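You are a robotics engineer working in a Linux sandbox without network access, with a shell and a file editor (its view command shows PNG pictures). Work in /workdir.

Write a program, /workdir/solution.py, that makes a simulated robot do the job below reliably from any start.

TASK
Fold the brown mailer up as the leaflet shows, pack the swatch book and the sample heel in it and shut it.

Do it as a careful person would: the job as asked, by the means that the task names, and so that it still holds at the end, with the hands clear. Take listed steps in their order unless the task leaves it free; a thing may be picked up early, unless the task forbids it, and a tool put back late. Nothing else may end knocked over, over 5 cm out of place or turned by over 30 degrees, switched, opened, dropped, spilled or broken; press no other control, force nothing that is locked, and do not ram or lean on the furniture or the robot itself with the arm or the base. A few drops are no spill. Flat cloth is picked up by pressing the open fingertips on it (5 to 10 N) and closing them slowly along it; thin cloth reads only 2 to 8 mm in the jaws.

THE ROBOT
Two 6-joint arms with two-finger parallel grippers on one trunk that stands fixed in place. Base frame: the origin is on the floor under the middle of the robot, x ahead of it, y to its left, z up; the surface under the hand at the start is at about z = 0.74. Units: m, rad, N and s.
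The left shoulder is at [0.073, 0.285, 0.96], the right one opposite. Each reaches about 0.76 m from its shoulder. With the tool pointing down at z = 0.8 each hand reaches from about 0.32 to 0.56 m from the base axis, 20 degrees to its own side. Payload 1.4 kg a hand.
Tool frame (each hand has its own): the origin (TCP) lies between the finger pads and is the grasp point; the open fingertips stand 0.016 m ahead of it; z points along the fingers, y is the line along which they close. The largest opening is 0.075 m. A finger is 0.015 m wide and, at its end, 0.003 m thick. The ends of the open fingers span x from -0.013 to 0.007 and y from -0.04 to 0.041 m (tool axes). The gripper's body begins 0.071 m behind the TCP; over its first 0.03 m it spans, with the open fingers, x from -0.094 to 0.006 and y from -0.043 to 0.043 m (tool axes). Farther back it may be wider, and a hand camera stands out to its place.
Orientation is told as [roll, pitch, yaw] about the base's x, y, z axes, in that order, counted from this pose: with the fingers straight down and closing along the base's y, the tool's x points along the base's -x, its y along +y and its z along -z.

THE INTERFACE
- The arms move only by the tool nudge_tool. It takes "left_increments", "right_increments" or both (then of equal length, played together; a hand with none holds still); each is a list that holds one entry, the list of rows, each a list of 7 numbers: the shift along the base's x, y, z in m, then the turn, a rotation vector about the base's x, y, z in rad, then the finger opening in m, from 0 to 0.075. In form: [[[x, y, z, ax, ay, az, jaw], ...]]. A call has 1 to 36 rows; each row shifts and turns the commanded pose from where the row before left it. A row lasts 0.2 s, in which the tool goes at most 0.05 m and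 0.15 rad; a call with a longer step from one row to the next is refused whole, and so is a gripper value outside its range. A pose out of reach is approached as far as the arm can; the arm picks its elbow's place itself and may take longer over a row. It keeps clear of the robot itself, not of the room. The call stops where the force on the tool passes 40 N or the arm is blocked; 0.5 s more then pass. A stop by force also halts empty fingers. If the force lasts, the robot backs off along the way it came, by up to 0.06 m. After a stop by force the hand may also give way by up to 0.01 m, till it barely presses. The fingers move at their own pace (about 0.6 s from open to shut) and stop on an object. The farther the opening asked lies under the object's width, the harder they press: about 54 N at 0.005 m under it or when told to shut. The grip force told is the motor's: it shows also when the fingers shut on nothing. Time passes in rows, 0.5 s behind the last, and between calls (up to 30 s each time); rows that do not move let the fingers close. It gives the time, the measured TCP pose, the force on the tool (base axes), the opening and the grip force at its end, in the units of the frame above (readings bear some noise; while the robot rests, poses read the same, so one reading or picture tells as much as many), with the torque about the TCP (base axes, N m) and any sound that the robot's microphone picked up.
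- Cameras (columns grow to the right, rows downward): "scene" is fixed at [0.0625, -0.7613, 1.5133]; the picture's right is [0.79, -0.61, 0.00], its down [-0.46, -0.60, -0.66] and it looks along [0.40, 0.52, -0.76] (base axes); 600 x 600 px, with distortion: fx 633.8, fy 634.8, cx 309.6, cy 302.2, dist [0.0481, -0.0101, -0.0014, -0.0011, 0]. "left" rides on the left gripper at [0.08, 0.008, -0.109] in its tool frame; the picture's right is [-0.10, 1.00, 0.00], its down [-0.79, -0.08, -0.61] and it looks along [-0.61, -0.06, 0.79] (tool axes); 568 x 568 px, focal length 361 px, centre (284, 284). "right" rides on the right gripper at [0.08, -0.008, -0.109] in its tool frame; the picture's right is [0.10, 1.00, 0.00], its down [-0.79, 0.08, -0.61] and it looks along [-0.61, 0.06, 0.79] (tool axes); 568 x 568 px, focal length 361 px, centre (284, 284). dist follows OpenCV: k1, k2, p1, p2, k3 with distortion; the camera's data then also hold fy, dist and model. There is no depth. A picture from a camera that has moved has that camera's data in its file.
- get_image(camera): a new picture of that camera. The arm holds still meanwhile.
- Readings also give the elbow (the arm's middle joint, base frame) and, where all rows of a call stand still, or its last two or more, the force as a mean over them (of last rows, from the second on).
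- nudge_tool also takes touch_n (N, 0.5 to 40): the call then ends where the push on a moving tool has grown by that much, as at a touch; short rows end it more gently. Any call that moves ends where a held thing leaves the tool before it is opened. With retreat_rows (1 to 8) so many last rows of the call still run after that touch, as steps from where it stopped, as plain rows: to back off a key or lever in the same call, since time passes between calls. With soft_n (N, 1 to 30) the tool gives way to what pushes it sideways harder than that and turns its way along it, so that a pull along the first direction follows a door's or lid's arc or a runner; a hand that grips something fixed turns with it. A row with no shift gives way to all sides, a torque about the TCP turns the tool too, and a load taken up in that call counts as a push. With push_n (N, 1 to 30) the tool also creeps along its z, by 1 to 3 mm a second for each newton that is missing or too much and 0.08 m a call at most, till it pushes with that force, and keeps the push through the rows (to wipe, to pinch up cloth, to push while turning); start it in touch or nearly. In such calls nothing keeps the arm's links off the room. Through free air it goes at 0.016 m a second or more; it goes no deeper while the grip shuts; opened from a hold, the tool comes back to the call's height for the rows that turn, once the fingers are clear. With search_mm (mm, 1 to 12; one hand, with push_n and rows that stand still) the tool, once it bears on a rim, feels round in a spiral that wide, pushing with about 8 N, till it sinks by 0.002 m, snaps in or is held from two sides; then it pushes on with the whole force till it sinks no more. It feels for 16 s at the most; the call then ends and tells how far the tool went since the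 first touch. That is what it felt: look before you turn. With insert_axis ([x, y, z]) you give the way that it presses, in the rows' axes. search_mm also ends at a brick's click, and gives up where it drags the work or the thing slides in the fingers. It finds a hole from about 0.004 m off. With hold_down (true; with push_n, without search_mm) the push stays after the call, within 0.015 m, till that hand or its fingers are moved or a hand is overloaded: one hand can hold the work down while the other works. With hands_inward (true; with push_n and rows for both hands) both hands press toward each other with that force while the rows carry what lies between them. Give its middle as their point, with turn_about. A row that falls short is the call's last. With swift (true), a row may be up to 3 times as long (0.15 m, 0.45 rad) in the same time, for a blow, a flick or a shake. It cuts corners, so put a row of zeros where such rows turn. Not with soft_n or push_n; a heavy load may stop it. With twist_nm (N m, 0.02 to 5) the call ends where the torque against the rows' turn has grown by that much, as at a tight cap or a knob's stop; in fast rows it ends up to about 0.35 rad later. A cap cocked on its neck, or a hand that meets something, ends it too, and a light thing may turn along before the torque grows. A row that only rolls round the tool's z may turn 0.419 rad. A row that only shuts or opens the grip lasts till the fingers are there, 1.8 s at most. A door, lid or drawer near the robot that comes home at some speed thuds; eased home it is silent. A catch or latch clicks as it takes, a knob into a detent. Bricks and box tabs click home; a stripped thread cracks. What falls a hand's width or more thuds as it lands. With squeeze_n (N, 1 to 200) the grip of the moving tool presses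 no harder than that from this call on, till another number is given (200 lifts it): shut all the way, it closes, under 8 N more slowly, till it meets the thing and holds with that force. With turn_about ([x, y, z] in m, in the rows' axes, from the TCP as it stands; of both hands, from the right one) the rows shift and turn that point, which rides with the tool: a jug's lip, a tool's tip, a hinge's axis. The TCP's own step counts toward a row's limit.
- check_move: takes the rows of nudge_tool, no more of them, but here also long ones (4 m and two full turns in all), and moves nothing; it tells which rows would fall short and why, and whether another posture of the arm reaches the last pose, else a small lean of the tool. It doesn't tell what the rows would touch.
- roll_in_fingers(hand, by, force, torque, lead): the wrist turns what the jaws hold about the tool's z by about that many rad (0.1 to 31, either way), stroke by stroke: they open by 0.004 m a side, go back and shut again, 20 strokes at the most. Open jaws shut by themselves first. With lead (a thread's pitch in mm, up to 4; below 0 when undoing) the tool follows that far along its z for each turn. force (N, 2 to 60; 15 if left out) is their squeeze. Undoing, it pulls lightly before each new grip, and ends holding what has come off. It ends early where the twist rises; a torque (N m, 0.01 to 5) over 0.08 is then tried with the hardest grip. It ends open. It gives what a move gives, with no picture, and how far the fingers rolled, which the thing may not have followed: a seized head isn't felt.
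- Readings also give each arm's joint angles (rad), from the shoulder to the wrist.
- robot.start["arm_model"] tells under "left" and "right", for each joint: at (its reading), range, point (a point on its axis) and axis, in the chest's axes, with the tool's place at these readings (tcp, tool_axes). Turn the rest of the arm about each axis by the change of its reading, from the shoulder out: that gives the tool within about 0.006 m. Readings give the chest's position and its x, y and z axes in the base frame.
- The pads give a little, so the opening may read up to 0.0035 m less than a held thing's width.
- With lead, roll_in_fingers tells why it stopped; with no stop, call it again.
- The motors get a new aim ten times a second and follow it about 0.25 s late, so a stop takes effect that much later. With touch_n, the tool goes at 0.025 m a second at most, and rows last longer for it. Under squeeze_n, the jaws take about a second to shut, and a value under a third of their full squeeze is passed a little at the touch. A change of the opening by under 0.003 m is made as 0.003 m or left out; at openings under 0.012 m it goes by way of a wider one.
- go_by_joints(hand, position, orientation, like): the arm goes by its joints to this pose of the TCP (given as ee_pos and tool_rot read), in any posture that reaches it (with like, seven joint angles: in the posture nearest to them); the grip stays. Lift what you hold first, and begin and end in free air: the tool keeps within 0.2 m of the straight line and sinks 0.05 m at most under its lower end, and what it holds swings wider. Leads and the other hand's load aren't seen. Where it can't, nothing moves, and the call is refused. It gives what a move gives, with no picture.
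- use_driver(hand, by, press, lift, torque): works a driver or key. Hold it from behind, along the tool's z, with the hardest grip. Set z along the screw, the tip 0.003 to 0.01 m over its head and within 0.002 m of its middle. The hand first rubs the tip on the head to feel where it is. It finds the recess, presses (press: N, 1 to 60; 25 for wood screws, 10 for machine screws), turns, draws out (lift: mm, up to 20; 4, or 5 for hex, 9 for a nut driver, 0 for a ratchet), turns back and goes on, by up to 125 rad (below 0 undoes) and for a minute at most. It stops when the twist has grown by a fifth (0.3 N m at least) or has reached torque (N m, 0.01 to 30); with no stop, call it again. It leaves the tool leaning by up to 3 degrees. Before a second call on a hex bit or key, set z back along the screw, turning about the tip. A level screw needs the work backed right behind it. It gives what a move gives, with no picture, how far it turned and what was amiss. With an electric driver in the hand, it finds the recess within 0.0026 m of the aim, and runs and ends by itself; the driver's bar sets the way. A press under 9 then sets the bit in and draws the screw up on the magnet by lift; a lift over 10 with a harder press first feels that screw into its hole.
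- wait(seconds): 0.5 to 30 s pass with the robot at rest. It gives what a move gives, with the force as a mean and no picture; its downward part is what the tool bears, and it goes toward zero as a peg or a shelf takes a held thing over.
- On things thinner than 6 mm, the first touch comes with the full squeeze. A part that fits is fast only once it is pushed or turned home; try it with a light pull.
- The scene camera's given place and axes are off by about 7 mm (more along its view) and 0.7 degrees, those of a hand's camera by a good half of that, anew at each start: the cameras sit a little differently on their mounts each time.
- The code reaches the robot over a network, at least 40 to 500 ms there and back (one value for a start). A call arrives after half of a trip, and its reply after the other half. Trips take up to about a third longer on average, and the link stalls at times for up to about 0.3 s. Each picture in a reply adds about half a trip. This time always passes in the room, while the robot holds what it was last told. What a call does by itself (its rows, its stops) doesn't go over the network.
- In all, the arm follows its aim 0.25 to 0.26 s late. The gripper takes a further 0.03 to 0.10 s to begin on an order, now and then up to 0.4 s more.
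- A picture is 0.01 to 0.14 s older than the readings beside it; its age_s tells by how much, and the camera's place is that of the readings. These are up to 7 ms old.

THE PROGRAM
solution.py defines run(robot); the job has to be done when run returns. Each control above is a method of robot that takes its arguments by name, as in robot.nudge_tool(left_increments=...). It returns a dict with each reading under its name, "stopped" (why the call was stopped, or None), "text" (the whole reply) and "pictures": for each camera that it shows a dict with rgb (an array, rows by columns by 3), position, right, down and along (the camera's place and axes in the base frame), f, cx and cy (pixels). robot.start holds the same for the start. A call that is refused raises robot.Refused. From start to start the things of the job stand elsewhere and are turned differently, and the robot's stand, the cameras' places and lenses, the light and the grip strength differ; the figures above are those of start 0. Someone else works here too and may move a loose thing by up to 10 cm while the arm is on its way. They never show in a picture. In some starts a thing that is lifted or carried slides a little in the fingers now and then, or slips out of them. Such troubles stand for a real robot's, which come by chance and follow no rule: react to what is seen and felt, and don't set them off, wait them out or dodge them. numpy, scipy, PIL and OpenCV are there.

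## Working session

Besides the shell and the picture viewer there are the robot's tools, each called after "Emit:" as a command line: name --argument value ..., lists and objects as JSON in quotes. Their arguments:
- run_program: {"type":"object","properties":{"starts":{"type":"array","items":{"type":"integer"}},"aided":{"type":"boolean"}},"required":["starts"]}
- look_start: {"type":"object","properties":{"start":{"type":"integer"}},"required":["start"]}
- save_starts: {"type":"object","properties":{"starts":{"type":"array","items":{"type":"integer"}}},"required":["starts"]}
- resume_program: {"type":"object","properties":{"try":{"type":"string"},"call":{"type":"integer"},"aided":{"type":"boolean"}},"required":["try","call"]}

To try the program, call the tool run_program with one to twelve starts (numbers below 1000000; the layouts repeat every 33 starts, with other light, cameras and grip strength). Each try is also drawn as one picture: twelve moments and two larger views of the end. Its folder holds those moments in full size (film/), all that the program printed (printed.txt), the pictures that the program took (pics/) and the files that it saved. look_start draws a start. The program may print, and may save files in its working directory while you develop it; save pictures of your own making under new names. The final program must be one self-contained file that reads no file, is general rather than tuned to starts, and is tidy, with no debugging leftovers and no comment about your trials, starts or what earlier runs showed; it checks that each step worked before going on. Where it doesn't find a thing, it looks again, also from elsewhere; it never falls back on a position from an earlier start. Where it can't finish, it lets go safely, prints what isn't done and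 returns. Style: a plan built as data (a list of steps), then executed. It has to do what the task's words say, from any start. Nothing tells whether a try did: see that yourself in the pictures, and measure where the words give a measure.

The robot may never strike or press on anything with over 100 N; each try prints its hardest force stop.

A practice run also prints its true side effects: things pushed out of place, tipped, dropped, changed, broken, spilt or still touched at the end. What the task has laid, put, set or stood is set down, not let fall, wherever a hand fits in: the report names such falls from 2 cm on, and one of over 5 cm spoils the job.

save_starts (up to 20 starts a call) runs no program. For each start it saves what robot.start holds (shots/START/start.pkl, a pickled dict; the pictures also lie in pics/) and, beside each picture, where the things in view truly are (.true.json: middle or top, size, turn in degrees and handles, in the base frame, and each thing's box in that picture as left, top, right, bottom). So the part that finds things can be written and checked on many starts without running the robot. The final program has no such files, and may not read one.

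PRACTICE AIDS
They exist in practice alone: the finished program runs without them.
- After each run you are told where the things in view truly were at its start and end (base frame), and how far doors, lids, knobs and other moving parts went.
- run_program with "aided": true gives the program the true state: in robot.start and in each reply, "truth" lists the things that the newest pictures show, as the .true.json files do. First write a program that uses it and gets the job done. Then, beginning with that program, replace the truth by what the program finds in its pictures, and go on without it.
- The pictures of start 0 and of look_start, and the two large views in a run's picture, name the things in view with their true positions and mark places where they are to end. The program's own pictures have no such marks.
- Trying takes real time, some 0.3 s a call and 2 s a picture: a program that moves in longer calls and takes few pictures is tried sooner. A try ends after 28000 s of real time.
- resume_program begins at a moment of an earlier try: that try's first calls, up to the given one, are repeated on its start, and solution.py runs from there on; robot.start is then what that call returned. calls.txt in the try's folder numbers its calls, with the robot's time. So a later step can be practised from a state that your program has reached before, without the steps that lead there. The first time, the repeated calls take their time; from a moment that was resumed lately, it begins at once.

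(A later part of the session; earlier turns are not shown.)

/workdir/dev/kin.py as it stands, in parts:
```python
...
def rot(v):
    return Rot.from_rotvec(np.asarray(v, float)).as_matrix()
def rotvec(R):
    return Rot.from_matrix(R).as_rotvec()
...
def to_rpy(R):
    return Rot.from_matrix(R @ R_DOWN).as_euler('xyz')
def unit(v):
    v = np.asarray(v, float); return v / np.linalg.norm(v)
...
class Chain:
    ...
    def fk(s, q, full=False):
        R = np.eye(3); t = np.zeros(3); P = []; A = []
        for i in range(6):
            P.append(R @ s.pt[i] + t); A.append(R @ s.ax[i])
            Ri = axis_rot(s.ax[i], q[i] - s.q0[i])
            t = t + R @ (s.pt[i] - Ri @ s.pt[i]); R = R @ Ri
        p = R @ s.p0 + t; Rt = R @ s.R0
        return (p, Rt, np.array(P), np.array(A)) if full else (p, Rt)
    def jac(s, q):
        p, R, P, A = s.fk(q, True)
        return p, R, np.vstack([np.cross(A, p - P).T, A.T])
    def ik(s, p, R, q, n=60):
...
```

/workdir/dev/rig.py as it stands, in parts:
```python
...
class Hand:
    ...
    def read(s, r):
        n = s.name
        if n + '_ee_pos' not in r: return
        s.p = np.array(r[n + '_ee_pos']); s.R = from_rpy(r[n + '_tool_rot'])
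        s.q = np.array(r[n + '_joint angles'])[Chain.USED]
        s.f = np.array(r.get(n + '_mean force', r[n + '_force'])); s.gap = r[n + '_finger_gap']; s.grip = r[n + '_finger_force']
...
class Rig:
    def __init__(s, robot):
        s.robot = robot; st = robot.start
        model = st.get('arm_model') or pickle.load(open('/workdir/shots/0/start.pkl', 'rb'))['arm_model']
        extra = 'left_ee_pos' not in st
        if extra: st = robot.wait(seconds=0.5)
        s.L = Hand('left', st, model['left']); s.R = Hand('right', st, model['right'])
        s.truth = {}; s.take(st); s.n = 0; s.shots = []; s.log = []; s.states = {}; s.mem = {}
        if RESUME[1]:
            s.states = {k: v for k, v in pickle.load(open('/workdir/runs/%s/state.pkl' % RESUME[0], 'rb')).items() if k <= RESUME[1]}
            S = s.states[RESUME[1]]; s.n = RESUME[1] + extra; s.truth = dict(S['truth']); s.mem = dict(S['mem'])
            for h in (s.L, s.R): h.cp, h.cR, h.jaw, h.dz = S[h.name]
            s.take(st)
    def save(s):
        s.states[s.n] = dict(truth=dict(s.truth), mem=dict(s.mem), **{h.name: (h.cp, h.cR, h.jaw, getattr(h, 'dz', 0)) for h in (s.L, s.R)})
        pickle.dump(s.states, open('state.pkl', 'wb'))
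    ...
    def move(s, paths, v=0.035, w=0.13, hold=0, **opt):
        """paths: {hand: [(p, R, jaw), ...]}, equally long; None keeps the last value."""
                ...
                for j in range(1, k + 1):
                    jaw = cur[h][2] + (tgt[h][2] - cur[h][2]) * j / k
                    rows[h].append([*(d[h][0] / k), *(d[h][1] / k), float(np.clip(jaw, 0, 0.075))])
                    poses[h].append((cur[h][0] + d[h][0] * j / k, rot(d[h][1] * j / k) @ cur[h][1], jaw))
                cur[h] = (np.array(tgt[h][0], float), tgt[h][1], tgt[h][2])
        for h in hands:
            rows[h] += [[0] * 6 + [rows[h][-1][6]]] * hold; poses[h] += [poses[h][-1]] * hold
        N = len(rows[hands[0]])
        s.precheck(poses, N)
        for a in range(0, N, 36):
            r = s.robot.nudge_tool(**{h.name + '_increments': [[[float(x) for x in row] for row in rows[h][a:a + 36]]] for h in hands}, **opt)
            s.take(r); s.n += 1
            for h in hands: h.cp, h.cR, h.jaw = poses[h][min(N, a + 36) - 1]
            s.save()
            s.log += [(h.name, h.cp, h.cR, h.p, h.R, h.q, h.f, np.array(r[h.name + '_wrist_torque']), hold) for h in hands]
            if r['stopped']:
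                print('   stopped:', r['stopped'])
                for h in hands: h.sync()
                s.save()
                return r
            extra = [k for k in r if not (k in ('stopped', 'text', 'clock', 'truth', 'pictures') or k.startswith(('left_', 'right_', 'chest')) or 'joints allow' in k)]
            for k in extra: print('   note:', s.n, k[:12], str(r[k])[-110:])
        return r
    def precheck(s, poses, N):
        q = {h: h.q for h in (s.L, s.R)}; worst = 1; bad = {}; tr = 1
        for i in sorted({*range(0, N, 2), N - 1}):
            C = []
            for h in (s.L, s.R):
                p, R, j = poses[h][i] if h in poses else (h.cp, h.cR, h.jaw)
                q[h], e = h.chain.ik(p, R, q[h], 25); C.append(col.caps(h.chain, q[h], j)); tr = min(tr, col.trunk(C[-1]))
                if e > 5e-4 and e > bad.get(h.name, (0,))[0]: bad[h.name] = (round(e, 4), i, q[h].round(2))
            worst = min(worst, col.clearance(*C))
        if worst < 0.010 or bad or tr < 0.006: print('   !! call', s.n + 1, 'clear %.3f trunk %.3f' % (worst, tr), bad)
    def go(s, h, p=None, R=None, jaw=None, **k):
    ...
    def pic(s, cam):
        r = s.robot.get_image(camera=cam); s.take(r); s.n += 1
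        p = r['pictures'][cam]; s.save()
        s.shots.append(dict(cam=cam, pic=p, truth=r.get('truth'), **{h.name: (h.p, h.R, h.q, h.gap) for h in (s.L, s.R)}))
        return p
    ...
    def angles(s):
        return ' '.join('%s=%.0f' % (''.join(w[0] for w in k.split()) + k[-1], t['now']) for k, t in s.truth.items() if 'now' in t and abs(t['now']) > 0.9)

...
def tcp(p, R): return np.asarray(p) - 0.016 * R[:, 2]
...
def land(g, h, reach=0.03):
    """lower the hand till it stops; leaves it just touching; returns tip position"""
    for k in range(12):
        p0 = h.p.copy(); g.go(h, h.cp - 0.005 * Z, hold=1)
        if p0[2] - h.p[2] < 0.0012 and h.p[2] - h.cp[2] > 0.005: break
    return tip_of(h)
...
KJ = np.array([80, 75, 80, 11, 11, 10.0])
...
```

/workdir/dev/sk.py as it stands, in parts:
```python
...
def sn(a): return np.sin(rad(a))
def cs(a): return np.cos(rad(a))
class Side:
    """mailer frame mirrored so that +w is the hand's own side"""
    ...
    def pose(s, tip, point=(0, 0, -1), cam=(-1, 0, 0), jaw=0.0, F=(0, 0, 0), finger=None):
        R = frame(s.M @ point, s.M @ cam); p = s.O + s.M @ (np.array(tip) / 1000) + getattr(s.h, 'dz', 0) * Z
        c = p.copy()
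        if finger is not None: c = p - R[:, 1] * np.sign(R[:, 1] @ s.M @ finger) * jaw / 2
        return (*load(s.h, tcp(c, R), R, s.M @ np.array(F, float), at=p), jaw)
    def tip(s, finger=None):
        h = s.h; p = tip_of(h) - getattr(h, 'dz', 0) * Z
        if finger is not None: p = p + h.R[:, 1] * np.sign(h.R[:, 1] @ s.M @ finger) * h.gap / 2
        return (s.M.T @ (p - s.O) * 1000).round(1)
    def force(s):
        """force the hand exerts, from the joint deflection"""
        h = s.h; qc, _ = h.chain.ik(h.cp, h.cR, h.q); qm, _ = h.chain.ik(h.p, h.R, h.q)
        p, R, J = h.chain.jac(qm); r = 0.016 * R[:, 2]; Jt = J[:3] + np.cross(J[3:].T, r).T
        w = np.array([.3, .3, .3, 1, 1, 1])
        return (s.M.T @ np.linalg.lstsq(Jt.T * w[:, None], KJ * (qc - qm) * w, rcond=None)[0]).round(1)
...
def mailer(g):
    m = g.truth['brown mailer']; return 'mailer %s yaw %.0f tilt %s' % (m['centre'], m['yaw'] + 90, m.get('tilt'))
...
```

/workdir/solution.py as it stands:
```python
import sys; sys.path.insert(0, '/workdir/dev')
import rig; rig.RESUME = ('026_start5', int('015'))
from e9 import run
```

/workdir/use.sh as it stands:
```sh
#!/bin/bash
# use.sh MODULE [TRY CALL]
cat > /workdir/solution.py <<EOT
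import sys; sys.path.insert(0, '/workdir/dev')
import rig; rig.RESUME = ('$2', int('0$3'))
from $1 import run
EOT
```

Emit:
resume_program --try "026_start5" --call 15 --aided true

```text
start 5: the program ran to its end; ended at 69 s after 17 calls; force stops 0; side effects: mailer is still touched; mailer front is still touched; picture: runs/028_start5/film.png
truly, at the start (base frame, m): brown mailer middle [0.395, -0.087, 0.741], turned -88.0 degrees; swatch book middle [0.324, 0.266, 0.748], turned 124.0 degrees; brown mailer inside top [0.399, -0.087, 0.743], turned -88.0 degrees; sample heel middle [0.369, -0.461, 0.748], turned 30.0 degrees; brown mailer left front ear middle [0.297, 0.039, 0.741], turned to -0.0 degrees (shut 90.0, open 0.0); brown mailer left wall top middle [0.39, 0.083, 0.741], turned to 0.0 degrees (shut 90.0, open 0.0); brown mailer left outer wall middle [0.391, 0.048, 0.741], turned to 0.0 degrees (shut 90.0, open 0.0); brown mailer left inner wall middle [0.389, 0.117, 0.741], turned to 0.0 degrees (shut 90.0, open 0.0); brown mailer right front ear middle [0.305, -0.218, 0.741], turned to -0.0 degrees (shut 90.0, open 0.0); brown mailer left back ear middle [0.485, 0.045, 0.741], turned to 0.0 degrees (shut 90.0, open 0.0); brown mailer right outer wall middle [0.4, -0.222, 0.741], turned to 0.0 degrees (shut 90.0, open 0.0); brown mailer right wall top middle [0.401, -0.257, 0.741], turned to 0.0 degrees (shut 90.0, open 0.0); brown mailer right inner wall middle [0.402, -0.291, 0.741], turned to 0.0 degrees (shut 90.0, open 0.0); brown mailer front wall middle [0.3, -0.09, 0.741], turned to 0.0 degrees (shut 90.0, open 0.0); brown mailer right back ear middle [0.494, -0.212, 0.741], turned to 0.0 degrees (shut 90.0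, open 0.0); brown mailer back wall middle [0.491, -0.084, 0.741], turned to -0.0 degrees (shut 90.0, open 0.0)
truly, at the end (base frame, m): brown mailer middle [0.376, -0.018, 0.741], turned -90.0 degrees; swatch book middle [0.335, 0.349, 0.748], turned 179.0 degrees; brown mailer inside top [0.38, -0.018, 0.743], turned -90.0 degrees; sample heel middle [0.369, -0.461, 0.748], turned 30.0 degrees; brown mailer front wall middle [0.28, -0.018, 0.741], turned to -0.0 degrees (shut 90.0, open 0.0); brown mailer back wall middle [0.471, -0.018, 0.742], turned to 0.0 degrees (shut 90.0, open 0.0); brown mailer right front ear middle [0.281, -0.146, 0.742], turned to 0.0 degrees (shut 90.0, open 0.0); brown mailer left back ear middle [0.47, 0.111, 0.742], turned to 0.0 degrees (shut 90.0, open 0.0); brown mailer left outer wall middle [0.376, 0.117, 0.742], turned to 0.0 degrees (shut 90.0, open 0.0); brown mailer left wall top middle [0.376, 0.152, 0.742], turned to 0.1 degrees (shut 90.0, open 0.0); brown mailer lid middle [0.565, -0.018, 0.742], turned to -0.0 degrees (shut 90.0, open 0.0); brown mailer right outer wall middle [0.375, -0.153, 0.742], turned to 0.0 degrees (shut 90.0, open 0.0); brown mailer right back ear middle [0.47, -0.147, 0.742], turned to 0.0 degrees (shut 90.0, open 0.0); brown mailer left front ear middle [0.282, 0.111, 0.742], turned to 0.0 degrees (shut 90.0, open 0.0); brown mailer left lid wing middle [0.567, 0.097, 0.742], turned to 0.0 degrees (shut 90.0, open 0.0); brown mailer left inner wall middle [0.376, 0.186, 0.742], turned to 0.0 degrees (shut 90.0, open 0.0)
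truly, parts that move: brown mailer left front ear turns from 90 (shut) to 0 (open) degrees: -0 at the start, -0 to -0 on the way, 0 at the end; brown mailer left wall top turns from 90 (shut) to 0 (open) degrees: 0 at the start, 0 to 0.1 on the way, 0.1 at the end; brown mailer left outer wall turns from 90 (shut) to 0 (open) degrees: 0 at the start, 0 to 0 on the way, 0 at the end; brown mailer left inner wall turns from 90 (shut) to 0 (open) degrees: 0 at the start, 0 to 0 on the way, 0 at the end; brown mailer right front ear turns from 90 (shut) to 0 (open) degrees: -0 at the start, -0 to -0 on the way, 0 at the end; brown mailer left back ear turns from 90 (shut) to 0 (open) degrees: 0 at the start, 0 to 0 on the way, 0 at the end; brown mailer right outer wall turns from 90 (shut) to 0 (open) degrees: 0 at the start, 0 to 0 on the way, 0 at the end; brown mailer right wall top turns from 90 (shut) to 0 (open) degrees: 0 at the start, 0 to 0 on the way, -0 at the end
   !! call 16 clear 0.004 trunk 0.005 {}
   !! call 17 clear 0.025 trunk 0.005 {}
   !! call 18 clear 0.049 trunk 0.005 {}
   !! call 19 clear 0.045 trunk 0.005 {}
   !! call 20 clear 0.041 trunk 0.005 {}
   !! call 21 clear 0.027 trunk 0.005 {}
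slid 0.0012 [-136.3   31.7   -0.5] [ 5.2  1.  -2.1]
   !! call 22 clear 0.009 trunk 0.016 {}
22 [-132.    31.6   14.9] [ 9.8 -1.1  7. ] M 0.55 fwl=13 [0.376, -0.018, 0.742] yaw 0 tilt 0 24
30 [-132.    31.6   14.9] [ 9.  -0.9 11.2] M 0.83 fwl=13 [0.376, -0.018, 0.742] yaw 0 tilt 0 26
rel [-130.2   18.2    3. ] [-2.   0.9  2.1] M 0.07  [0.376, -0.018, 0.741] yaw 0 tilt 0 28
42 [-83.9   8.9  34. ] [-3.8  3.1 11.4] M 0.08  [0.376, -0.018, 0.741] yaw 0 tilt 0 30
   !! call 31 clear 0.065 trunk 0.004 {}
rel [-128.3   21.1    8.6] [-3.4  1.8  6.4] M 0.32  [0.376, -0.018, 0.741] yaw 0 tilt 0 32
```

```bash
cd /workdir && head -8 runs/027_start5/calls.txt | cut -c1-200; tail -12 runs/028_start5/calls.txt | cut -c1-250; cat dev/col.json; cat > dev/e10.py <<'EOF'
from sk import *
def run(robot):
    g = Rig(robot); L, R = g.L, g.R
    print(R.cp, to_rpy(R.cR), R.q, R.p)
    for d in ([0, 0, 0.05], [0.02, 0, 0.05], [0, -0.03, 0.05], [0, 0.03, 0.05], [0, 0, -0.02], [0.05, 0, 0]):
        t = robot.check_move(right_increments=[[[*map(float, np.array(d) / 5), 0, 0, 0, 0]] * 5])['text']
        print(d, t[:330])
EOF
./use.sh e10 028_start5 24
```

```text
1 2.0 s nudge_tool
2 3.5 s nudge_tool
3 5.0 s nudge_tool
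4 5.1 s check_move
5 5.3 s check_move
6 5.5 s check_move
7 5.7 s check_move
8 5.8 s check_move
21 44.5 s nudge_tool
22 47.3 s nudge_tool
23 51.8 s nudge_tool
24 52.0 s get_image
25 53.8 s nudge_tool
26 53.9 s get_image
27 57.9 s nudge_tool
28 58.1 s get_image
29 64.3 s nudge_tool
30 64.4 s get_image
31 68.2 s nudge_tool
32 68.3 s get_image
{"tipx": -0.07136034965597937, "tipy": 0.044061121469688436, "bx": -0.10156306144506344, "by": 0.046369881357810616, "bz": -0.036849104537269306, "cx": 0.07064890088486764, "fz": -0.06466338537447114, "fr": -1.0348138454241429e-05, "ox0": -0.12442677997032514, "ox1": 0.012085836751438483, "oy": 0.08611816626668456, "oz0": -0.038511847165138335, "oz1": -0.10071497222121983, "orad": 1.4824366033838743e-05, "mr": 8.597212435290658e-06, "mz": -0.15000144942463622, "camx": 0.17739784950069493, "camz": -0.1292014825606097, "camr": 0.0010210359411098047, "sr": 1.7159027314583852e-06, "j5a": 0.13041839205602734, "j5b": -0.08717349759404402, "j5r": 0.0012942841193412935, "j5z": -0.17730111546167637, "wy": -0.00013980422452730679, "wr": 0.011249895836789925, "eo": 0.09487103365884297, "fo": 0.01937024683369426, "far": 0.014928345340704086, "lr": 0.0010623185748908082, "uar": 0.040000000000000036, "tx": 0.20408524667988992, "tz": 0.9363422235012362, "tz0": 0.7890637606472413}
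```

Emit:
resume_program --try "028_start5" --call 24 --aided true

```text
start 5: the program ran to its end; ended at 53 s after 6 calls; force stops 0; side effects: mailer is still touched; mailer front is still touched; picture: runs/029_start5/film.png
truly, at the start (base frame, m): brown mailer middle [0.395, -0.087, 0.741], turned -88.0 degrees; swatch book middle [0.324, 0.266, 0.748], turned 124.0 degrees; brown mailer inside top [0.399, -0.087, 0.743], turned -88.0 degrees; sample heel middle [0.369, -0.461, 0.748], turned 30.0 degrees; brown mailer left front ear middle [0.297, 0.039, 0.741], turned to -0.0 degrees (shut 90.0, open 0.0); brown mailer left wall top middle [0.39, 0.083, 0.741], turned to 0.0 degrees (shut 90.0, open 0.0); brown mailer left outer wall middle [0.391, 0.048, 0.741], turned to 0.0 degrees (shut 90.0, open 0.0); brown mailer left inner wall middle [0.389, 0.117, 0.741], turned to 0.0 degrees (shut 90.0, open 0.0); brown mailer right front ear middle [0.305, -0.218, 0.741], turned to -0.0 degrees (shut 90.0, open 0.0); brown mailer left back ear middle [0.485, 0.045, 0.741], turned to 0.0 degrees (shut 90.0, open 0.0); brown mailer right outer wall middle [0.4, -0.222, 0.741], turned to 0.0 degrees (shut 90.0, open 0.0); brown mailer right wall top middle [0.401, -0.257, 0.741], turned to 0.0 degrees (shut 90.0, open 0.0); brown mailer right inner wall middle [0.402, -0.291, 0.741], turned to 0.0 degrees (shut 90.0, open 0.0); brown mailer front wall middle [0.3, -0.09, 0.741], turned to 0.0 degrees (shut 90.0, open 0.0); brown mailer right back ear middle [0.494, -0.212, 0.741], turned to 0.0 degrees (shut 90.0, open 0.0); brown mailer back wall middle [0.491, -0.084, 0.741], turned to -0.0 degrees (shut 90.0, open 0.0)
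truly, at the end (base frame, m): brown mailer middle [0.376, -0.018, 0.742], turned -90.0 degrees; swatch book middle [0.335, 0.349, 0.748], turned 179.0 degrees; brown mailer inside top [0.38, -0.018, 0.743], turned -90.0 degrees; sample heel middle [0.369, -0.461, 0.748], turned 30.0 degrees; brown mailer front wall middle [0.281, -0.018, 0.748], turned to 12.7 degrees (shut 90.0, open 0.0); brown mailer back wall middle [0.471, -0.018, 0.741], turned to 0.0 degrees (shut 90.0, open 0.0); brown mailer right front ear middle [0.282, -0.146, 0.748], turned to 0.0 degrees (shut 90.0, open 0.0); brown mailer left back ear middle [0.47, 0.111, 0.742], turned to 0.0 degrees (shut 90.0, open 0.0); brown mailer left outer wall middle [0.376, 0.117, 0.742], turned to 0.0 degrees (shut 90.0, open 0.0); brown mailer left wall top middle [0.376, 0.152, 0.742], turned to 0.1 degrees (shut 90.0, open 0.0); brown mailer lid middle [0.565, -0.018, 0.742], turned to -0.0 degrees (shut 90.0, open 0.0); brown mailer right outer wall middle [0.375, -0.153, 0.742], turned to 0.0 degrees (shut 90.0, open 0.0); brown mailer right back ear middle [0.47, -0.147, 0.742], turned to 0.0 degrees (shut 90.0, open 0.0); brown mailer left front ear middle [0.282, 0.111, 0.748], turned to 0.0 degrees (shut 90.0, open 0.0); brown mailer left lid wing middle [0.567, 0.097, 0.742], turned to 0.0 degrees (shut 90.0, open 0.0); brown mailer left inner wall middle [0.376, 0.186, 0.742], turned to 0.0 degrees (shut 90.0, open 0.0)
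truly, parts that move: brown mailer left front ear turns from 90 (shut) to 0 (open) degrees: -0 at the start, -0 to -0 on the way, 0 at the end; brown mailer left wall top turns from 90 (shut) to 0 (open) degrees: 0 at the start, 0 to 0.1 on the way, 0.1 at the end; brown mailer left outer wall turns from 90 (shut) to 0 (open) degrees: 0 at the start, 0 to 0 on the way, 0 at the end; brown mailer left inner wall turns from 90 (shut) to 0 (open) degrees: 0 at the start, 0 to 0 on the way, 0 at the end; brown mailer right front ear turns from 90 (shut) to 0 (open) degrees: -0 at the start, -0 to -0 on the way, 0 at the end; brown mailer left back ear turns from 90 (shut) to 0 (open) degrees: 0 at the start, 0 to 0 on the way, 0 at the end; brown mailer right outer wall turns from 90 (shut) to 0 (open) degrees: 0 at the start, 0 to 0 on the way, 0 at the end; brown mailer right wall top turns from 90 (shut) to 0 (open) degrees: 0 at the start, 0 to 0 on the way, -0 at the end
[ 0.3042 -0.0231  0.794 ] [-0.1248 -0.0799  1.5859] [ 0.974  0.618  1.902  0.686  1.496 -0.592] [ 0.2455 -0.0483  0.772 ]
[0, 0, 0.05] right hand would fall short: row 1, 2, 3, 4, 5 (row 1: the arm would meet the other arm; short by 0.01 m and 0.0 rad; no clear posture reaches the last pose from here; it does with the tool turned by [0.0, -0.262, -0.017] rad about the base axes)
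[0.02, 0, 0.05] right hand would fall short: row 1, 2, 3, 4, 5 (row 1: the arm would meet the other arm; short by 0.011 m and 0.0 rad; no clear posture reaches the last pose from here; it does with the tool turned by [0.0, -0.262, -0.017] rad about the base axes)
[0, -0.03, 0.05] every row is in reach
[0, 0.03, 0.05] right hand would fall short: row 1, 2, 3, 4, 5 (row 1: the arm would meet the other arm; short by 0.012 m and 0.0 rad; no clear posture reaches the last pose from here; it does with the tool turned by [0.262, 0.0, 0.035] rad about the base axes)
[0, 0, -0.02] every row is in reach
[0.05, 0, 0] right hand would fall short: row 1, 2, 3, 4, 5 (row 1: the arm would meet the other arm; short by 0.01 m and 0.0 rad; no clear posture reaches the last pose from here; it does with the tool turned by [0.0, -0.262, -0.017] rad about the base axes)
```

```bash
cd /workdir
python3 - <<'EOF'
import re
s = open('/workdir/dev/rig.py').read()
s = s.replace("if worst < 0.010 or bad or tr < 0.006", "if worst < 0.02 or bad or tr < 0.002")
s += '''
def loadw(h, p, R, loads):
    """command that leaves the tool at (p, R) while it exerts the (point, force) pairs"""
    q, e = h.chain.ik(p, R, h.q)
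    if e > 1e-3: print('   IK', h.name, p, round(e, 4), q)
    w = sum((np.r_[F, np.cross(at - p, F)] for at, F in loads), np.zeros(6))
    pm, Rm, J = h.chain.jac(q); p2, R2 = h.chain.fk(q + J.T @ w / KJ)
    return p + p2 - pm, R2 @ Rm.T @ R
'''
open('/workdir/dev/rig.py', 'w').write(s)
s = open('/workdir/dev/sk.py').read()
s = s.replace('''    def tip(s, finger=None):''', '''    def W(s, p): return s.O + s.M @ (np.array(p, float) / 1000) + getattr(s.h, 'dz', 0) * Z
    def span(s, a, b, cam, Fa=(0, 0, 0), Fb=(0, 0, 0), jaw=None, lean=0):
        """fingertips at a and b"""
        A, B = s.W(a), s.W(b); y = unit(B - A); z = unit(-Z + y * y[2]); x = np.cross(y, z)
        if x @ s.M @ cam < 0: x, y = -x, -y
        R = np.stack([x, y, z], 1); R = rot(y * lean) @ R
        return (*loadw(s.h, tcp((A + B) / 2, R), R, [(A, s.M @ np.array(Fa, float)), (B, s.M @ np.array(Fb, float))]), np.linalg.norm(B - A) if jaw is None else jaw)
    def wrench(s):
        h = s.h; qc, _ = h.chain.ik(h.cp, h.cR, h.q); qm, _ = h.chain.ik(h.p, h.R, h.q)
        p, R, J = h.chain.jac(qm); w = np.linalg.solve(J.T, KJ * (qc - qm))
        return (s.M.T @ w[:3]).round(1), (s.M.T @ w[3:] * h.side).round(2)
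    def tip(s, finger=None):''')
open('/workdir/dev/sk.py', 'w').write(s)
EOF
cat > dev/e11.py <<'EOF'
from sk import *
def run(robot):
    g = Rig(robot); L, R = g.L, g.R
    r = Side(g, R); v = 25; cam = (0, 1, 0)
    def rep(tag, pic=True):
        if pic: g.pic('right')
        print(tag, r.tip((-1, 0, 0)), r.tip((1, 0, 0)), *r.wrench(), 'gap %.1f %.1f' % (R.gap * 1000, R.grip), g.angles(), mailer(g)[7:22], g.n)
    def pre(u, z, fz=0): return r.span((u, v, z), (u + 74, v, z + 10), cam, (0, 0, -fz), jaw=0.075)
    g.move({R: [pre(-145, 50), pre(-145, 10)]}, hold=1)
    land(g, R); R.dz = r.tip((-1, 0, 0))[2] / 1000
    g.move({R: [pre(-145, 0, 1), pre(-120, 0, 1)]}, v=0.004, hold=1); rep('slid')
    r = Side(g, R)
    def st(th, N, A, V, jaw=0.0, d=11):
        e = np.array([-64 - 63 * cs(th), v, 63 * sn(th)]); i = np.array([-64 + d, v, 3]); t = unit(i - e); n = np.array([-t[2], 0, t[0]])
        return r.span(e, i, cam, A * np.array([1, 0, 0]) + V * n, (0, 0, -N), jaw=jaw)
    g.move({R: [st(0, 0, 0, -1, 0.075), st(0, 22, 3, -2, 0.075)]}, v=0.008, hold=2); rep('pressed')
    g.move({R: [st(0, 22, 6, -2)]}, v=0.008, hold=6, squeeze_n=9); rep('squeezed')
    for th, V in ((8, 2), (16, 4), (26, 5), (40, 5)):
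        g.move({R: [st(th, 22, 6, V)]}, v=0.003, w=0.025, hold=1); rep(th)
EOF
cd dev && python3 fake.py e11 5 0.376 -0.017 0 | grep -E '!!|IK|Err'; cd .. && ./use.sh e11 026_start5 15
```

```text
   !! call 1 clear -0.004 trunk 0.007 {}
   !! call 2 clear -0.007 trunk 0.010 {}
   !! call 3 clear -0.007 trunk 0.010 {}
   !! call 4 clear -0.007 trunk 0.010 {}
   !! call 5 clear -0.015 trunk 0.009 {}
   !! call 7 clear -0.015 trunk 0.013 {}
   !! call 9 clear -0.015 trunk 0.014 {}
   !! call 11 clear -0.015 trunk 0.018 {}
   !! call 13 clear -0.015 trunk 0.024 {}
   !! call 15 clear -0.015 trunk 0.030 {}
   !! call 17 clear -0.015 trunk 0.051 {}
```

Emit:
resume_program --try "026_start5" --call 15 --aided true

```text
start 5: the program ran to its end; ended at 58 s after 18 calls; force stops 0; side effects: mailer is still touched; picture: runs/030_start5/film.png
truly, at the start (base frame, m): brown mailer middle [0.395, -0.087, 0.741], turned -88.0 degrees; swatch book middle [0.324, 0.266, 0.748], turned 124.0 degrees; brown mailer inside top [0.399, -0.087, 0.743], turned -88.0 degrees; sample heel middle [0.369, -0.461, 0.748], turned 30.0 degrees; brown mailer left front ear middle [0.297, 0.039, 0.741], turned to -0.0 degrees (shut 90.0, open 0.0); brown mailer left wall top middle [0.39, 0.083, 0.741], turned to 0.0 degrees (shut 90.0, open 0.0); brown mailer left outer wall middle [0.391, 0.048, 0.741], turned to 0.0 degrees (shut 90.0, open 0.0); brown mailer left inner wall middle [0.389, 0.117, 0.741], turned to 0.0 degrees (shut 90.0, open 0.0); brown mailer right front ear middle [0.305, -0.218, 0.741], turned to -0.0 degrees (shut 90.0, open 0.0); brown mailer left back ear middle [0.485, 0.045, 0.741], turned to 0.0 degrees (shut 90.0, open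 0.0); brown mailer right outer wall middle [0.4, -0.222, 0.741], turned to 0.0 degrees (shut 90.0, open 0.0); brown mailer right wall top middle [0.401, -0.257, 0.741], turned to 0.0 degrees (shut 90.0, open 0.0); brown mailer right inner wall middle [0.402, -0.291, 0.741], turned to 0.0 degrees (shut 90.0, open 0.0); brown mailer front wall middle [0.3, -0.09, 0.741], turned to 0.0 degrees (shut 90.0, open 0.0); brown mailer right back ear middle [0.494, -0.212, 0.741], turned to 0.0 degrees (shut 90.0, open 0.0); brown mailer back wall middle [0.491, -0.084, 0.741], turned to -0.0 degrees (shut 90.0, open 0.0)
truly, at the end (base frame, m): brown mailer middle [0.385, -0.016, 0.742], turned -90.0 degrees; swatch book middle [0.335, 0.349, 0.748], turned 179.0 degrees; brown mailer inside top [0.389, -0.016, 0.743], turned -90.0 degrees; brown mailer front wall middle [0.29, -0.017, 0.742], turned to 0.1 degrees (shut 90.0, open 0.0); brown mailer right front ear middle [0.292, -0.146, 0.742], turned to 0.0 degrees (shut 90.0, open 0.0); brown mailer right outer wall middle [0.386, -0.151, 0.742], turned to 0.0 degrees (shut 90.0, open 0.0); brown mailer right wall top middle [0.386, -0.186, 0.742], turned to -0.0 degrees (shut 90.0, open 0.0); brown mailer back wall middle [0.48, -0.016, 0.742], turned to -0.0 degrees (shut 90.0, open 0.0); brown mailer left front ear middle [0.29, 0.111, 0.742], turned to 0.0 degrees (shut 90.0, open 0.0); brown mailer right inner wall middle [0.386, -0.221, 0.742], turned to -0.0 degrees (shut 90.0, open 0.0); brown mailer left outer wall middle [0.384, 0.119, 0.742], turned to 0.1 degrees (shut 90.0, open 0.0); brown mailer left wall top middle [0.383, 0.153, 0.742], turned to 0.1 degrees (shut 90.0, open 0.0); brown mailer left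 back ear middle [0.478, 0.113, 0.742], turned to 0.0 degrees (shut 90.0, open 0.0); brown mailer left inner wall middle [0.383, 0.188, 0.742], turned to 0.0 degrees (shut 90.0, open 0.0); brown mailer lid middle [0.574, -0.015, 0.742], turned to 0.0 degrees (shut 90.0, open 0.0); brown mailer right lid wing middle [0.576, -0.13, 0.742], turned to 0.0 degrees (shut 90.0, open 0.0)
truly, parts that move: brown mailer left front ear turns from 90 (shut) to 0 (open) degrees: -0 at the start, -0 to -0 on the way, 0 at the end; brown mailer left wall top turns from 90 (shut) to 0 (open) degrees: 0 at the start, 0 to 0.1 on the way, 0.1 at the end; brown mailer left outer wall turns from 90 (shut) to 0 (open) degrees: 0 at the start, 0 to 0.1 on the way, 0.1 at the end; brown mailer left inner wall turns from 90 (shut) to 0 (open) degrees: 0 at the start, 0 to 0 on the way, 0 at the end; brown mailer right front ear turns from 90 (shut) to 0 (open) degrees: -0 at the start, -0 to -0 on the way, 0 at the end; brown mailer left back ear turns from 90 (shut) to 0 (open) degrees: 0 at the start, 0 to 0 on the way, 0 at the end; brown mailer right outer wall turns from 90 (shut) to 0 (open) degrees: 0 at the start, 0 to 0 on the way, 0 at the end; brown mailer right wall top turns from 90 (shut) to 0 (open) degrees: 0 at the start, 0 to 0 on the way, -0 at the end
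slid [-125.2   26.3    0.2] [-50.8  26.1   9.2] [ 2.6 -2.  -1.6] [0.53 0.37 0.15] gap 75.0 0.0  [0.385, -0.017, 21
pressed [-133.    26.2   -1.9] [-58.2  26.   -0.3] [  3.5   0.9 -23. ] [-0.15  0.7   0.02] gap 74.8 0.1  [0.388, -0.017, 23
squeezed [-131.3   25.9   -1.6] [-57.9  26.6   0.2] [  4.9   3.4 -22.9] [-0.81  0.27 -0.18] gap 73.4 10.2  [0.388, -0.017, 25
8 [-76.4  24.    0.3] [-61.2  23.8   0.1] [  1.9  -0.7 -15.8] [-0.08  0.49  0.01] gap 15.2 0.0  [0.386, -0.016, 27
16 [-62.3  24.1  -0.2] [-62.3  24.1  -0.2] [  1.4  -0.2 -12.6] [-0.28  0.38  0.02] gap 0.0 0.0  [0.385, -0.016, 29
26 [-60.4  25.9  -0.8] [-60.4  25.9  -0.8] [  0.9   0.  -11.2] [-0.35 -0.09  0.06] gap 0.0 0.1  [0.385, -0.016, 31
40 [-58.4  28.2  -3.1] [-58.4  28.2  -3.1] [  1.5   0.3 -10.9] [-0.4  -0.47  0.18] gap 0.0 0.0  [0.385, -0.016, 33
```

```bash
cd /workdir && cat > dev/e11b.py <<'EOF'
from sk import *
def run(robot):
    g = Rig(robot); L, R = g.L, g.R
    r = Side(g, R, (0.385, -0.017), 0); v = 25; cam = (0, 1, 0)
    def rep(tag, pic=False):
        if pic: g.pic('right')
        print(tag, r.tip((-1, 0, 0))[::2], r.tip((1, 0, 0))[::2], r.wrench()[0], r.wrench()[1][1], 'gap %.1f %.1f' % (R.gap * 1000, R.grip), g.truth['front wall']['now'], g.truth['brown mailer']['centre'][0], g.n)
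    def st(th, N, A, V, jaw=0.0, d=11):
        e = np.array([-64 - 63 * cs(th), v, 63 * sn(th)]); i = np.array([-64 + d, v, 3]); t = unit(i - e); n = np.array([-t[2], 0, t[0]])
        return r.span(e, i, cam, A * np.array([1, 0, 0]) + V * n, (0, 0, -N), jaw=jaw)
    rep('sq', True)
    for k in range(1, 11):
        g.move({R: [st(k, 22, 6, -2 + k * 0.5)]}, v=0.003, w=0.025); rep(k, k % 3 == 0)
        if R.gap < 0.06: break
EOF
./use.sh e11b 030_start5 25
```

```text
(no output)
```

Emit:
resume_program --try "030_start5" --call 25 --aided true

```text
start 5: the program ran to its end; ended at 48 s after 3 calls; force stops 0; side effects: mailer is still touched; mailer front is still touched; picture: runs/031_start5/film.png
truly, at the start (base frame, m): brown mailer middle [0.395, -0.087, 0.741], turned -88.0 degrees; swatch book middle [0.324, 0.266, 0.748], turned 124.0 degrees; brown mailer inside top [0.399, -0.087, 0.743], turned -88.0 degrees; sample heel middle [0.369, -0.461, 0.748], turned 30.0 degrees; brown mailer left front ear middle [0.297, 0.039, 0.741], turned to -0.0 degrees (shut 90.0, open 0.0); brown mailer left wall top middle [0.39, 0.083, 0.741], turned to 0.0 degrees (shut 90.0, open 0.0); brown mailer left outer wall middle [0.391, 0.048, 0.741], turned to 0.0 degrees (shut 90.0, open 0.0); brown mailer left inner wall middle [0.389, 0.117, 0.741], turned to 0.0 degrees (shut 90.0, open 0.0); brown mailer right front ear middle [0.305, -0.218, 0.741], turned to -0.0 degrees (shut 90.0, open 0.0); brown mailer left back ear middle [0.485, 0.045, 0.741], turned to 0.0 degrees (shut 90.0, open 0.0); brown mailer right outer wall middle [0.4, -0.222, 0.741], turned to 0.0 degrees (shut 90.0, open 0.0); brown mailer right wall top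 middle [0.401, -0.257, 0.741], turned to 0.0 degrees (shut 90.0, open 0.0); brown mailer right inner wall middle [0.402, -0.291, 0.741], turned to 0.0 degrees (shut 90.0, open 0.0); brown mailer front wall middle [0.3, -0.09, 0.741], turned to 0.0 degrees (shut 90.0, open 0.0); brown mailer right back ear middle [0.494, -0.212, 0.741], turned to 0.0 degrees (shut 90.0, open 0.0); brown mailer back wall middle [0.491, -0.084, 0.741], turned to -0.0 degrees (shut 90.0, open 0.0)
truly, at the end (base frame, m): brown mailer middle [0.388, -0.017, 0.741], turned -89.0 degrees; swatch book middle [0.335, 0.349, 0.748], turned 179.0 degrees; brown mailer inside top [0.392, -0.017, 0.743], turned -89.0 degrees; brown mailer front wall middle [0.292, -0.018, 0.741], turned to 0.0 degrees (shut 90.0, open 0.0); brown mailer right front ear middle [0.295, -0.147, 0.742], turned to 0.0 degrees (shut 90.0, open 0.0); brown mailer right outer wall middle [0.389, -0.152, 0.742], turned to 0.0 degrees (shut 90.0, open 0.0); brown mailer left front ear middle [0.292, 0.111, 0.742], turned to 0.0 degrees (shut 90.0, open 0.0); brown mailer back wall middle [0.483, -0.016, 0.742], turned to -0.0 degrees (shut 90.0, open 0.0); brown mailer right inner wall middle [0.39, -0.221, 0.742], turned to -0.0 degrees (shut 90.0, open 0.0); brown mailer left outer wall middle [0.386, 0.118, 0.742], turned to 0.0 degrees (shut 90.0, open 0.0); brown mailer left wall top middle [0.386, 0.153, 0.742], turned to 0.1 degrees (shut 90.0, open 0.0); brown mailer left inner wall middle [0.385, 0.187, 0.742], turned to 0.0 degrees (shut 90.0, open 0.0); brown mailer left back ear middle [0.48, 0.113, 0.742], turned to 0.0 degrees (shut 90.0, open 0.0); brown mailer lid middle [0.577, -0.015, 0.741], turned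 to 0.0 degrees (shut 90.0, open 0.0); brown mailer right lid wing middle [0.58, -0.13, 0.742], turned to 0.0 degrees (shut 90.0, open 0.0); brown mailer left lid wing middle [0.577, 0.101, 0.742], turned to 0.0 degrees (shut 90.0, open 0.0)
truly, parts that move: brown mailer left front ear turns from 90 (shut) to 0 (open) degrees: -0 at the start, -0 to -0 on the way, 0 at the end; brown mailer left wall top turns from 90 (shut) to 0 (open) degrees: 0 at the start, 0 to 0.1 on the way, 0.1 at the end; brown mailer left outer wall turns from 90 (shut) to 0 (open) degrees: 0 at the start, 0 to 0 on the way, 0 at the end; brown mailer left inner wall turns from 90 (shut) to 0 (open) degrees: 0 at the start, 0 to 0 on the way, 0 at the end; brown mailer right front ear turns from 90 (shut) to 0 (open) degrees: -0 at the start, -0 to -0 on the way, 0 at the end; brown mailer left back ear turns from 90 (shut) to 0 (open) degrees: 0 at the start, 0 to 0 on the way, 0 at the end; brown mailer right outer wall turns from 90 (shut) to 0 (open) degrees: 0 at the start, 0 to 0 on the way, 0 at the end; brown mailer right wall top turns from 90 (shut) to 0 (open) degrees: 0 at the start, 0 to 0 on the way, 0 at the end
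sq [-131.5   -1.8] [-58.1  -0. ] [  4.9   3.3 -22.8] 0.28 gap 73.4 10.4 0.4 0.388 26
1 [-131.4   -1.7] [-58.    0.1] [ 10.1  -1.6 -22.4] 1.61 gap 73.4 10.3 0.4 0.388 27
2 [-116.3   -1. ] [-58.5   0. ] [  2.9   3.2 -20.8] 0.07 gap 57.8 0.1 0.0 0.388 28
```

```bash
cd /workdir
python3 - <<'EOF'
s = open('/workdir/dev/rig.py').read()
s = s.replace('''        s.precheck(poses, N)
''', '''        s.precheck(poses, N)
        if len(hands) == 1 and hasattr(s.robot, 'check_move') and s.check:
            h = hands[0]; cr = []; p, Rr = h.cp, h.cR
            for P in poses[h][-1::-max(1, N // 3)][::-1]:
                cr.append([*map(float, P[0] - p), *map(float, rotvec(P[1] @ Rr.T)), float(np.clip(P[2], 0, 0.075))]); p, Rr = P[:2]
            t = s.robot.check_move(**{h.name + '_increments': [cr]})['text']; s.n += 1; s.save()
            if 'every row' not in t: print('   CHECK', s.n, t[:150])
''').replace("s.states = {}; s.mem = {}", "s.states = {}; s.mem = {}; s.check = False")
open('/workdir/dev/rig.py', 'w').write(s)
EOF
cat > dev/e9.py <<'EOF'
from sk import *
def run(robot):
    g = Rig(robot); L, R = g.L, g.R
    l, r = Side(g, L), Side(g, R)
    hold = lambda u, v, z, f: l.pose((u, v, z), (-0.5, -0.9, -1), (-1, 0.1, 0), 0, (0, 0, -f))
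    def rep(tag, pic=False):
        if pic: g.pic('right')
        t = r.tip(); f = r.force(); print(tag, t, f, 'M %.2f' % ((f[0] * t[2] - (f[2] - 1) * (t[0] + 64)) / 1000), g.angles(), mailer(g)[7:], g.n)
    def pad(th, h=0, up=0, rr=63, over=0, t=-0.08, lat=0):
        return r.pose((-64 - rr * cs(th) - 8, 55, rr * sn(th) - over), (t, lat, -1), (0, 1, 0), 0.0, (h, -0.1 * h, up))
    g.move({L: [hold(33, 25, 40, 0)], R: [pad(0, rr=78, over=-50)]}, hold=1)
    g.move({L: [hold(33, 25, 3, 0), hold(33, 25, 3, 24)], R: [pad(0, rr=78, over=-10)]}, v=0.01, hold=2)
    land(g, R); R.dz = r.tip()[2] / 1000
    g.move({R: [pad(0, 0, -2, 78), pad(0, 0, -2, 38)]}, v=0.004, hold=1); rep('slid', True)
    g.check = True
    g.move({R: [pad(0, 8, -3)]}, v=0.004, hold=1)
    g.move({R: [pad(5, 8, 1), pad(12, 8, 2), pad(20, 8, 2)]}, v=0.002, hold=1); rep(20)
    g.move({R: [pad(28, 8, 2)]}, v=0.002, hold=1); rep(28, True)
    g.move({R: [pad(36, 7, 2)]}, v=0.002, hold=1); rep(36)
    g.move({R: [pad(46, 6, 1.5)]}, v=0.002, hold=1); rep(46, True)
    g.move({R: [pad(35, 2, -1), pad(20, 0, 0, 75, 8)]}, v=0.006, hold=2); rep('rel', True)
EOF
./use.sh e9 026_start5 15
```

```text
(no output)
```

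Emit:
resume_program --try "026_start5" --call 15 --aided true

```text
start 5: the program ran to its end; ended at 63 s after 23 calls; force stops 0; side effects: mailer is still touched; picture: runs/032_start5/film.png
truly, at the start (base frame, m): brown mailer middle [0.395, -0.087, 0.741], turned -88.0 degrees; swatch book middle [0.324, 0.266, 0.748], turned 124.0 degrees; brown mailer inside top [0.399, -0.087, 0.743], turned -88.0 degrees; sample heel middle [0.369, -0.461, 0.748], turned 30.0 degrees; brown mailer left front ear middle [0.297, 0.039, 0.741], turned to -0.0 degrees (shut 90.0, open 0.0); brown mailer left wall top middle [0.39, 0.083, 0.741], turned to 0.0 degrees (shut 90.0, open 0.0); brown mailer left outer wall middle [0.391, 0.048, 0.741], turned to 0.0 degrees (shut 90.0, open 0.0); brown mailer left inner wall middle [0.389, 0.117, 0.741], turned to 0.0 degrees (shut 90.0, open 0.0); brown mailer right front ear middle [0.305, -0.218, 0.741], turned to -0.0 degrees (shut 90.0, open 0.0); brown mailer left back ear middle [0.485, 0.045, 0.741], turned to 0.0 degrees (shut 90.0, open 0.0); brown mailer right outer wall middle [0.4, -0.222, 0.741], turned to 0.0 degrees (shut 90.0, open 0.0); brown mailer right wall top middle [0.401, -0.257, 0.741], turned to 0.0 degrees (shut 90.0, open 0.0); brown mailer right inner wall middle [0.402, -0.291, 0.741], turned to 0.0 degrees (shut 90.0, open 0.0); brown mailer front wall middle [0.3, -0.09, 0.741], turned to 0.0 degrees (shut 90.0, open 0.0); brown mailer right back ear middle [0.494, -0.212, 0.741], turned to 0.0 degrees (shut 90.0, open 0.0); brown mailer back wall middle [0.491, -0.084, 0.741], turned to -0.0 degrees (shut 90.0, open 0.0)
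truly, at the end (base frame, m): brown mailer middle [0.376, -0.018, 0.741], turned -90.0 degrees; swatch book middle [0.335, 0.349, 0.748], turned 179.0 degrees; brown mailer inside top [0.38, -0.018, 0.743], turned -90.0 degrees; sample heel middle [0.369, -0.461, 0.748], turned 30.0 degrees; brown mailer back wall middle [0.472, -0.018, 0.741], turned to 0.0 degrees (shut 90.0, open 0.0); brown mailer right front ear middle [0.282, -0.146, 0.742], turned to 0.0 degrees (shut 90.0, open 0.0); brown mailer front wall middle [0.281, -0.018, 0.742], turned to 0.0 degrees (shut 90.0, open 0.0); brown mailer left outer wall middle [0.376, 0.117, 0.742], turned to 0.0 degrees (shut 90.0, open 0.0); brown mailer left back ear middle [0.47, 0.111, 0.742], turned to 0.0 degrees (shut 90.0, open 0.0); brown mailer left wall top middle [0.376, 0.152, 0.742], turned to 0.1 degrees (shut 90.0, open 0.0); brown mailer right outer wall middle [0.376, -0.153, 0.742], turned to 0.0 degrees (shut 90.0, open 0.0); brown mailer lid middle [0.566, -0.017, 0.742], turned to -0.0 degrees (shut 90.0, open 0.0); brown mailer left front ear middle [0.282, 0.111, 0.742], turned to 0.0 degrees (shut 90.0, open 0.0); brown mailer left lid wing middle [0.567, 0.098, 0.742], turned to 0.0 degrees (shut 90.0, open 0.0); brown mailer left inner wall middle [0.376, 0.186, 0.742], turned to 0.0 degrees (shut 90.0, open 0.0); brown mailer right back ear middle [0.471, -0.146, 0.742], turned to 0.1 degrees (shut 90.0, open 0.0)
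truly, parts that move: brown mailer left front ear turns from 90 (shut) to 0 (open) degrees: -0 at the start, -0 to -0 on the way, 0 at the end; brown mailer left wall top turns from 90 (shut) to 0 (open) degrees: 0 at the start, 0 to 0.1 on the way, 0.1 at the end; brown mailer left outer wall turns from 90 (shut) to 0 (open) degrees: 0 at the start, 0 to 0 on the way, 0 at the end; brown mailer left inner wall turns from 90 (shut) to 0 (open) degrees: 0 at the start, 0 to 0 on the way, 0 at the end; brown mailer right front ear turns from 90 (shut) to 0 (open) degrees: -0 at the start, -0 to -0 on the way, 0 at the end; brown mailer left back ear turns from 90 (shut) to 0 (open) degrees: 0 at the start, 0 to 0 on the way, 0 at the end; brown mailer right outer wall turns from 90 (shut) to 0 (open) degrees: 0 at the start, 0 to 0 on the way, 0 at the end; brown mailer right wall top turns from 90 (shut) to 0 (open) degrees: 0 at the start, 0 to 0 on the way, -0 at the end
slid [-136.    58.2    0. ] [ 4.3  1.  -2.4] M -0.24  [0.376, -0.018, 0.741] yaw 0 tilt 0 23
20 [-88.1  35.1  31.4] [ 1.2 -0.  -0.2] M 0.01  [0.376, -0.018, 0.741] yaw 0 tilt 0 27
28 [-82.4  33.1  36.7] [0.5 0.4 2. ] M 0.04  [0.376, -0.018, 0.741] yaw 0 tilt 0 30
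36 [-82.2  36.4  44.6] [0.3 0.1 1. ] M 0.01  [0.376, -0.018, 0.741] yaw 0 tilt 0 32
46 [-78.8  40.   51.1] [-0.1 -0.   1.1] M -0.00  [0.376, -0.018, 0.741] yaw 0 tilt 0 35
rel [-141.1   55.4   20.5] [-0.1 -0.1 -2. ] M -0.23  [0.376, -0.018, 0.741] yaw 0 tilt 0 38
```

```bash
cd /workdir && cat > dev/e12.py <<'EOF'
from sk import *
def run(robot):
    g = Rig(robot); L, R = g.L, g.R
    l, r = Side(g, L), Side(g, R)
    def pad(z, h=0, up=0, u=-135, t=-0.08, lat=0):
        return r.pose((u, 55, z), (t, lat, -1), (0, 1, 0), 0.0, (h, -0.1 * h, up))
    def rep(tag):
        a = g.truth['front wall']['now']; g.pic('right'); t = r.tip()
        print(tag, t, r.force(), a, g.truth['front wall']['now'], 'edge z %.1f' % (63 * sn(g.truth['front wall']['now'])), np.degrees(r.M.T @ R.R[:, 2]).round(1)[:2], g.n)
    rep('slid')
    g.move({R: [pad(0, 8, -3)]}, v=0.004, hold=1); rep('load')
    for k in range(1, 10):
        g.move({R: [pad(max(0, k - 2) * 1.2, 8, min(-3 + k, 1.5))]}, v=0.002); rep(k)
        if r.tip()[0] > -120: break
EOF
./use.sh e12 032_start5 23
```

```text
(no output)
```

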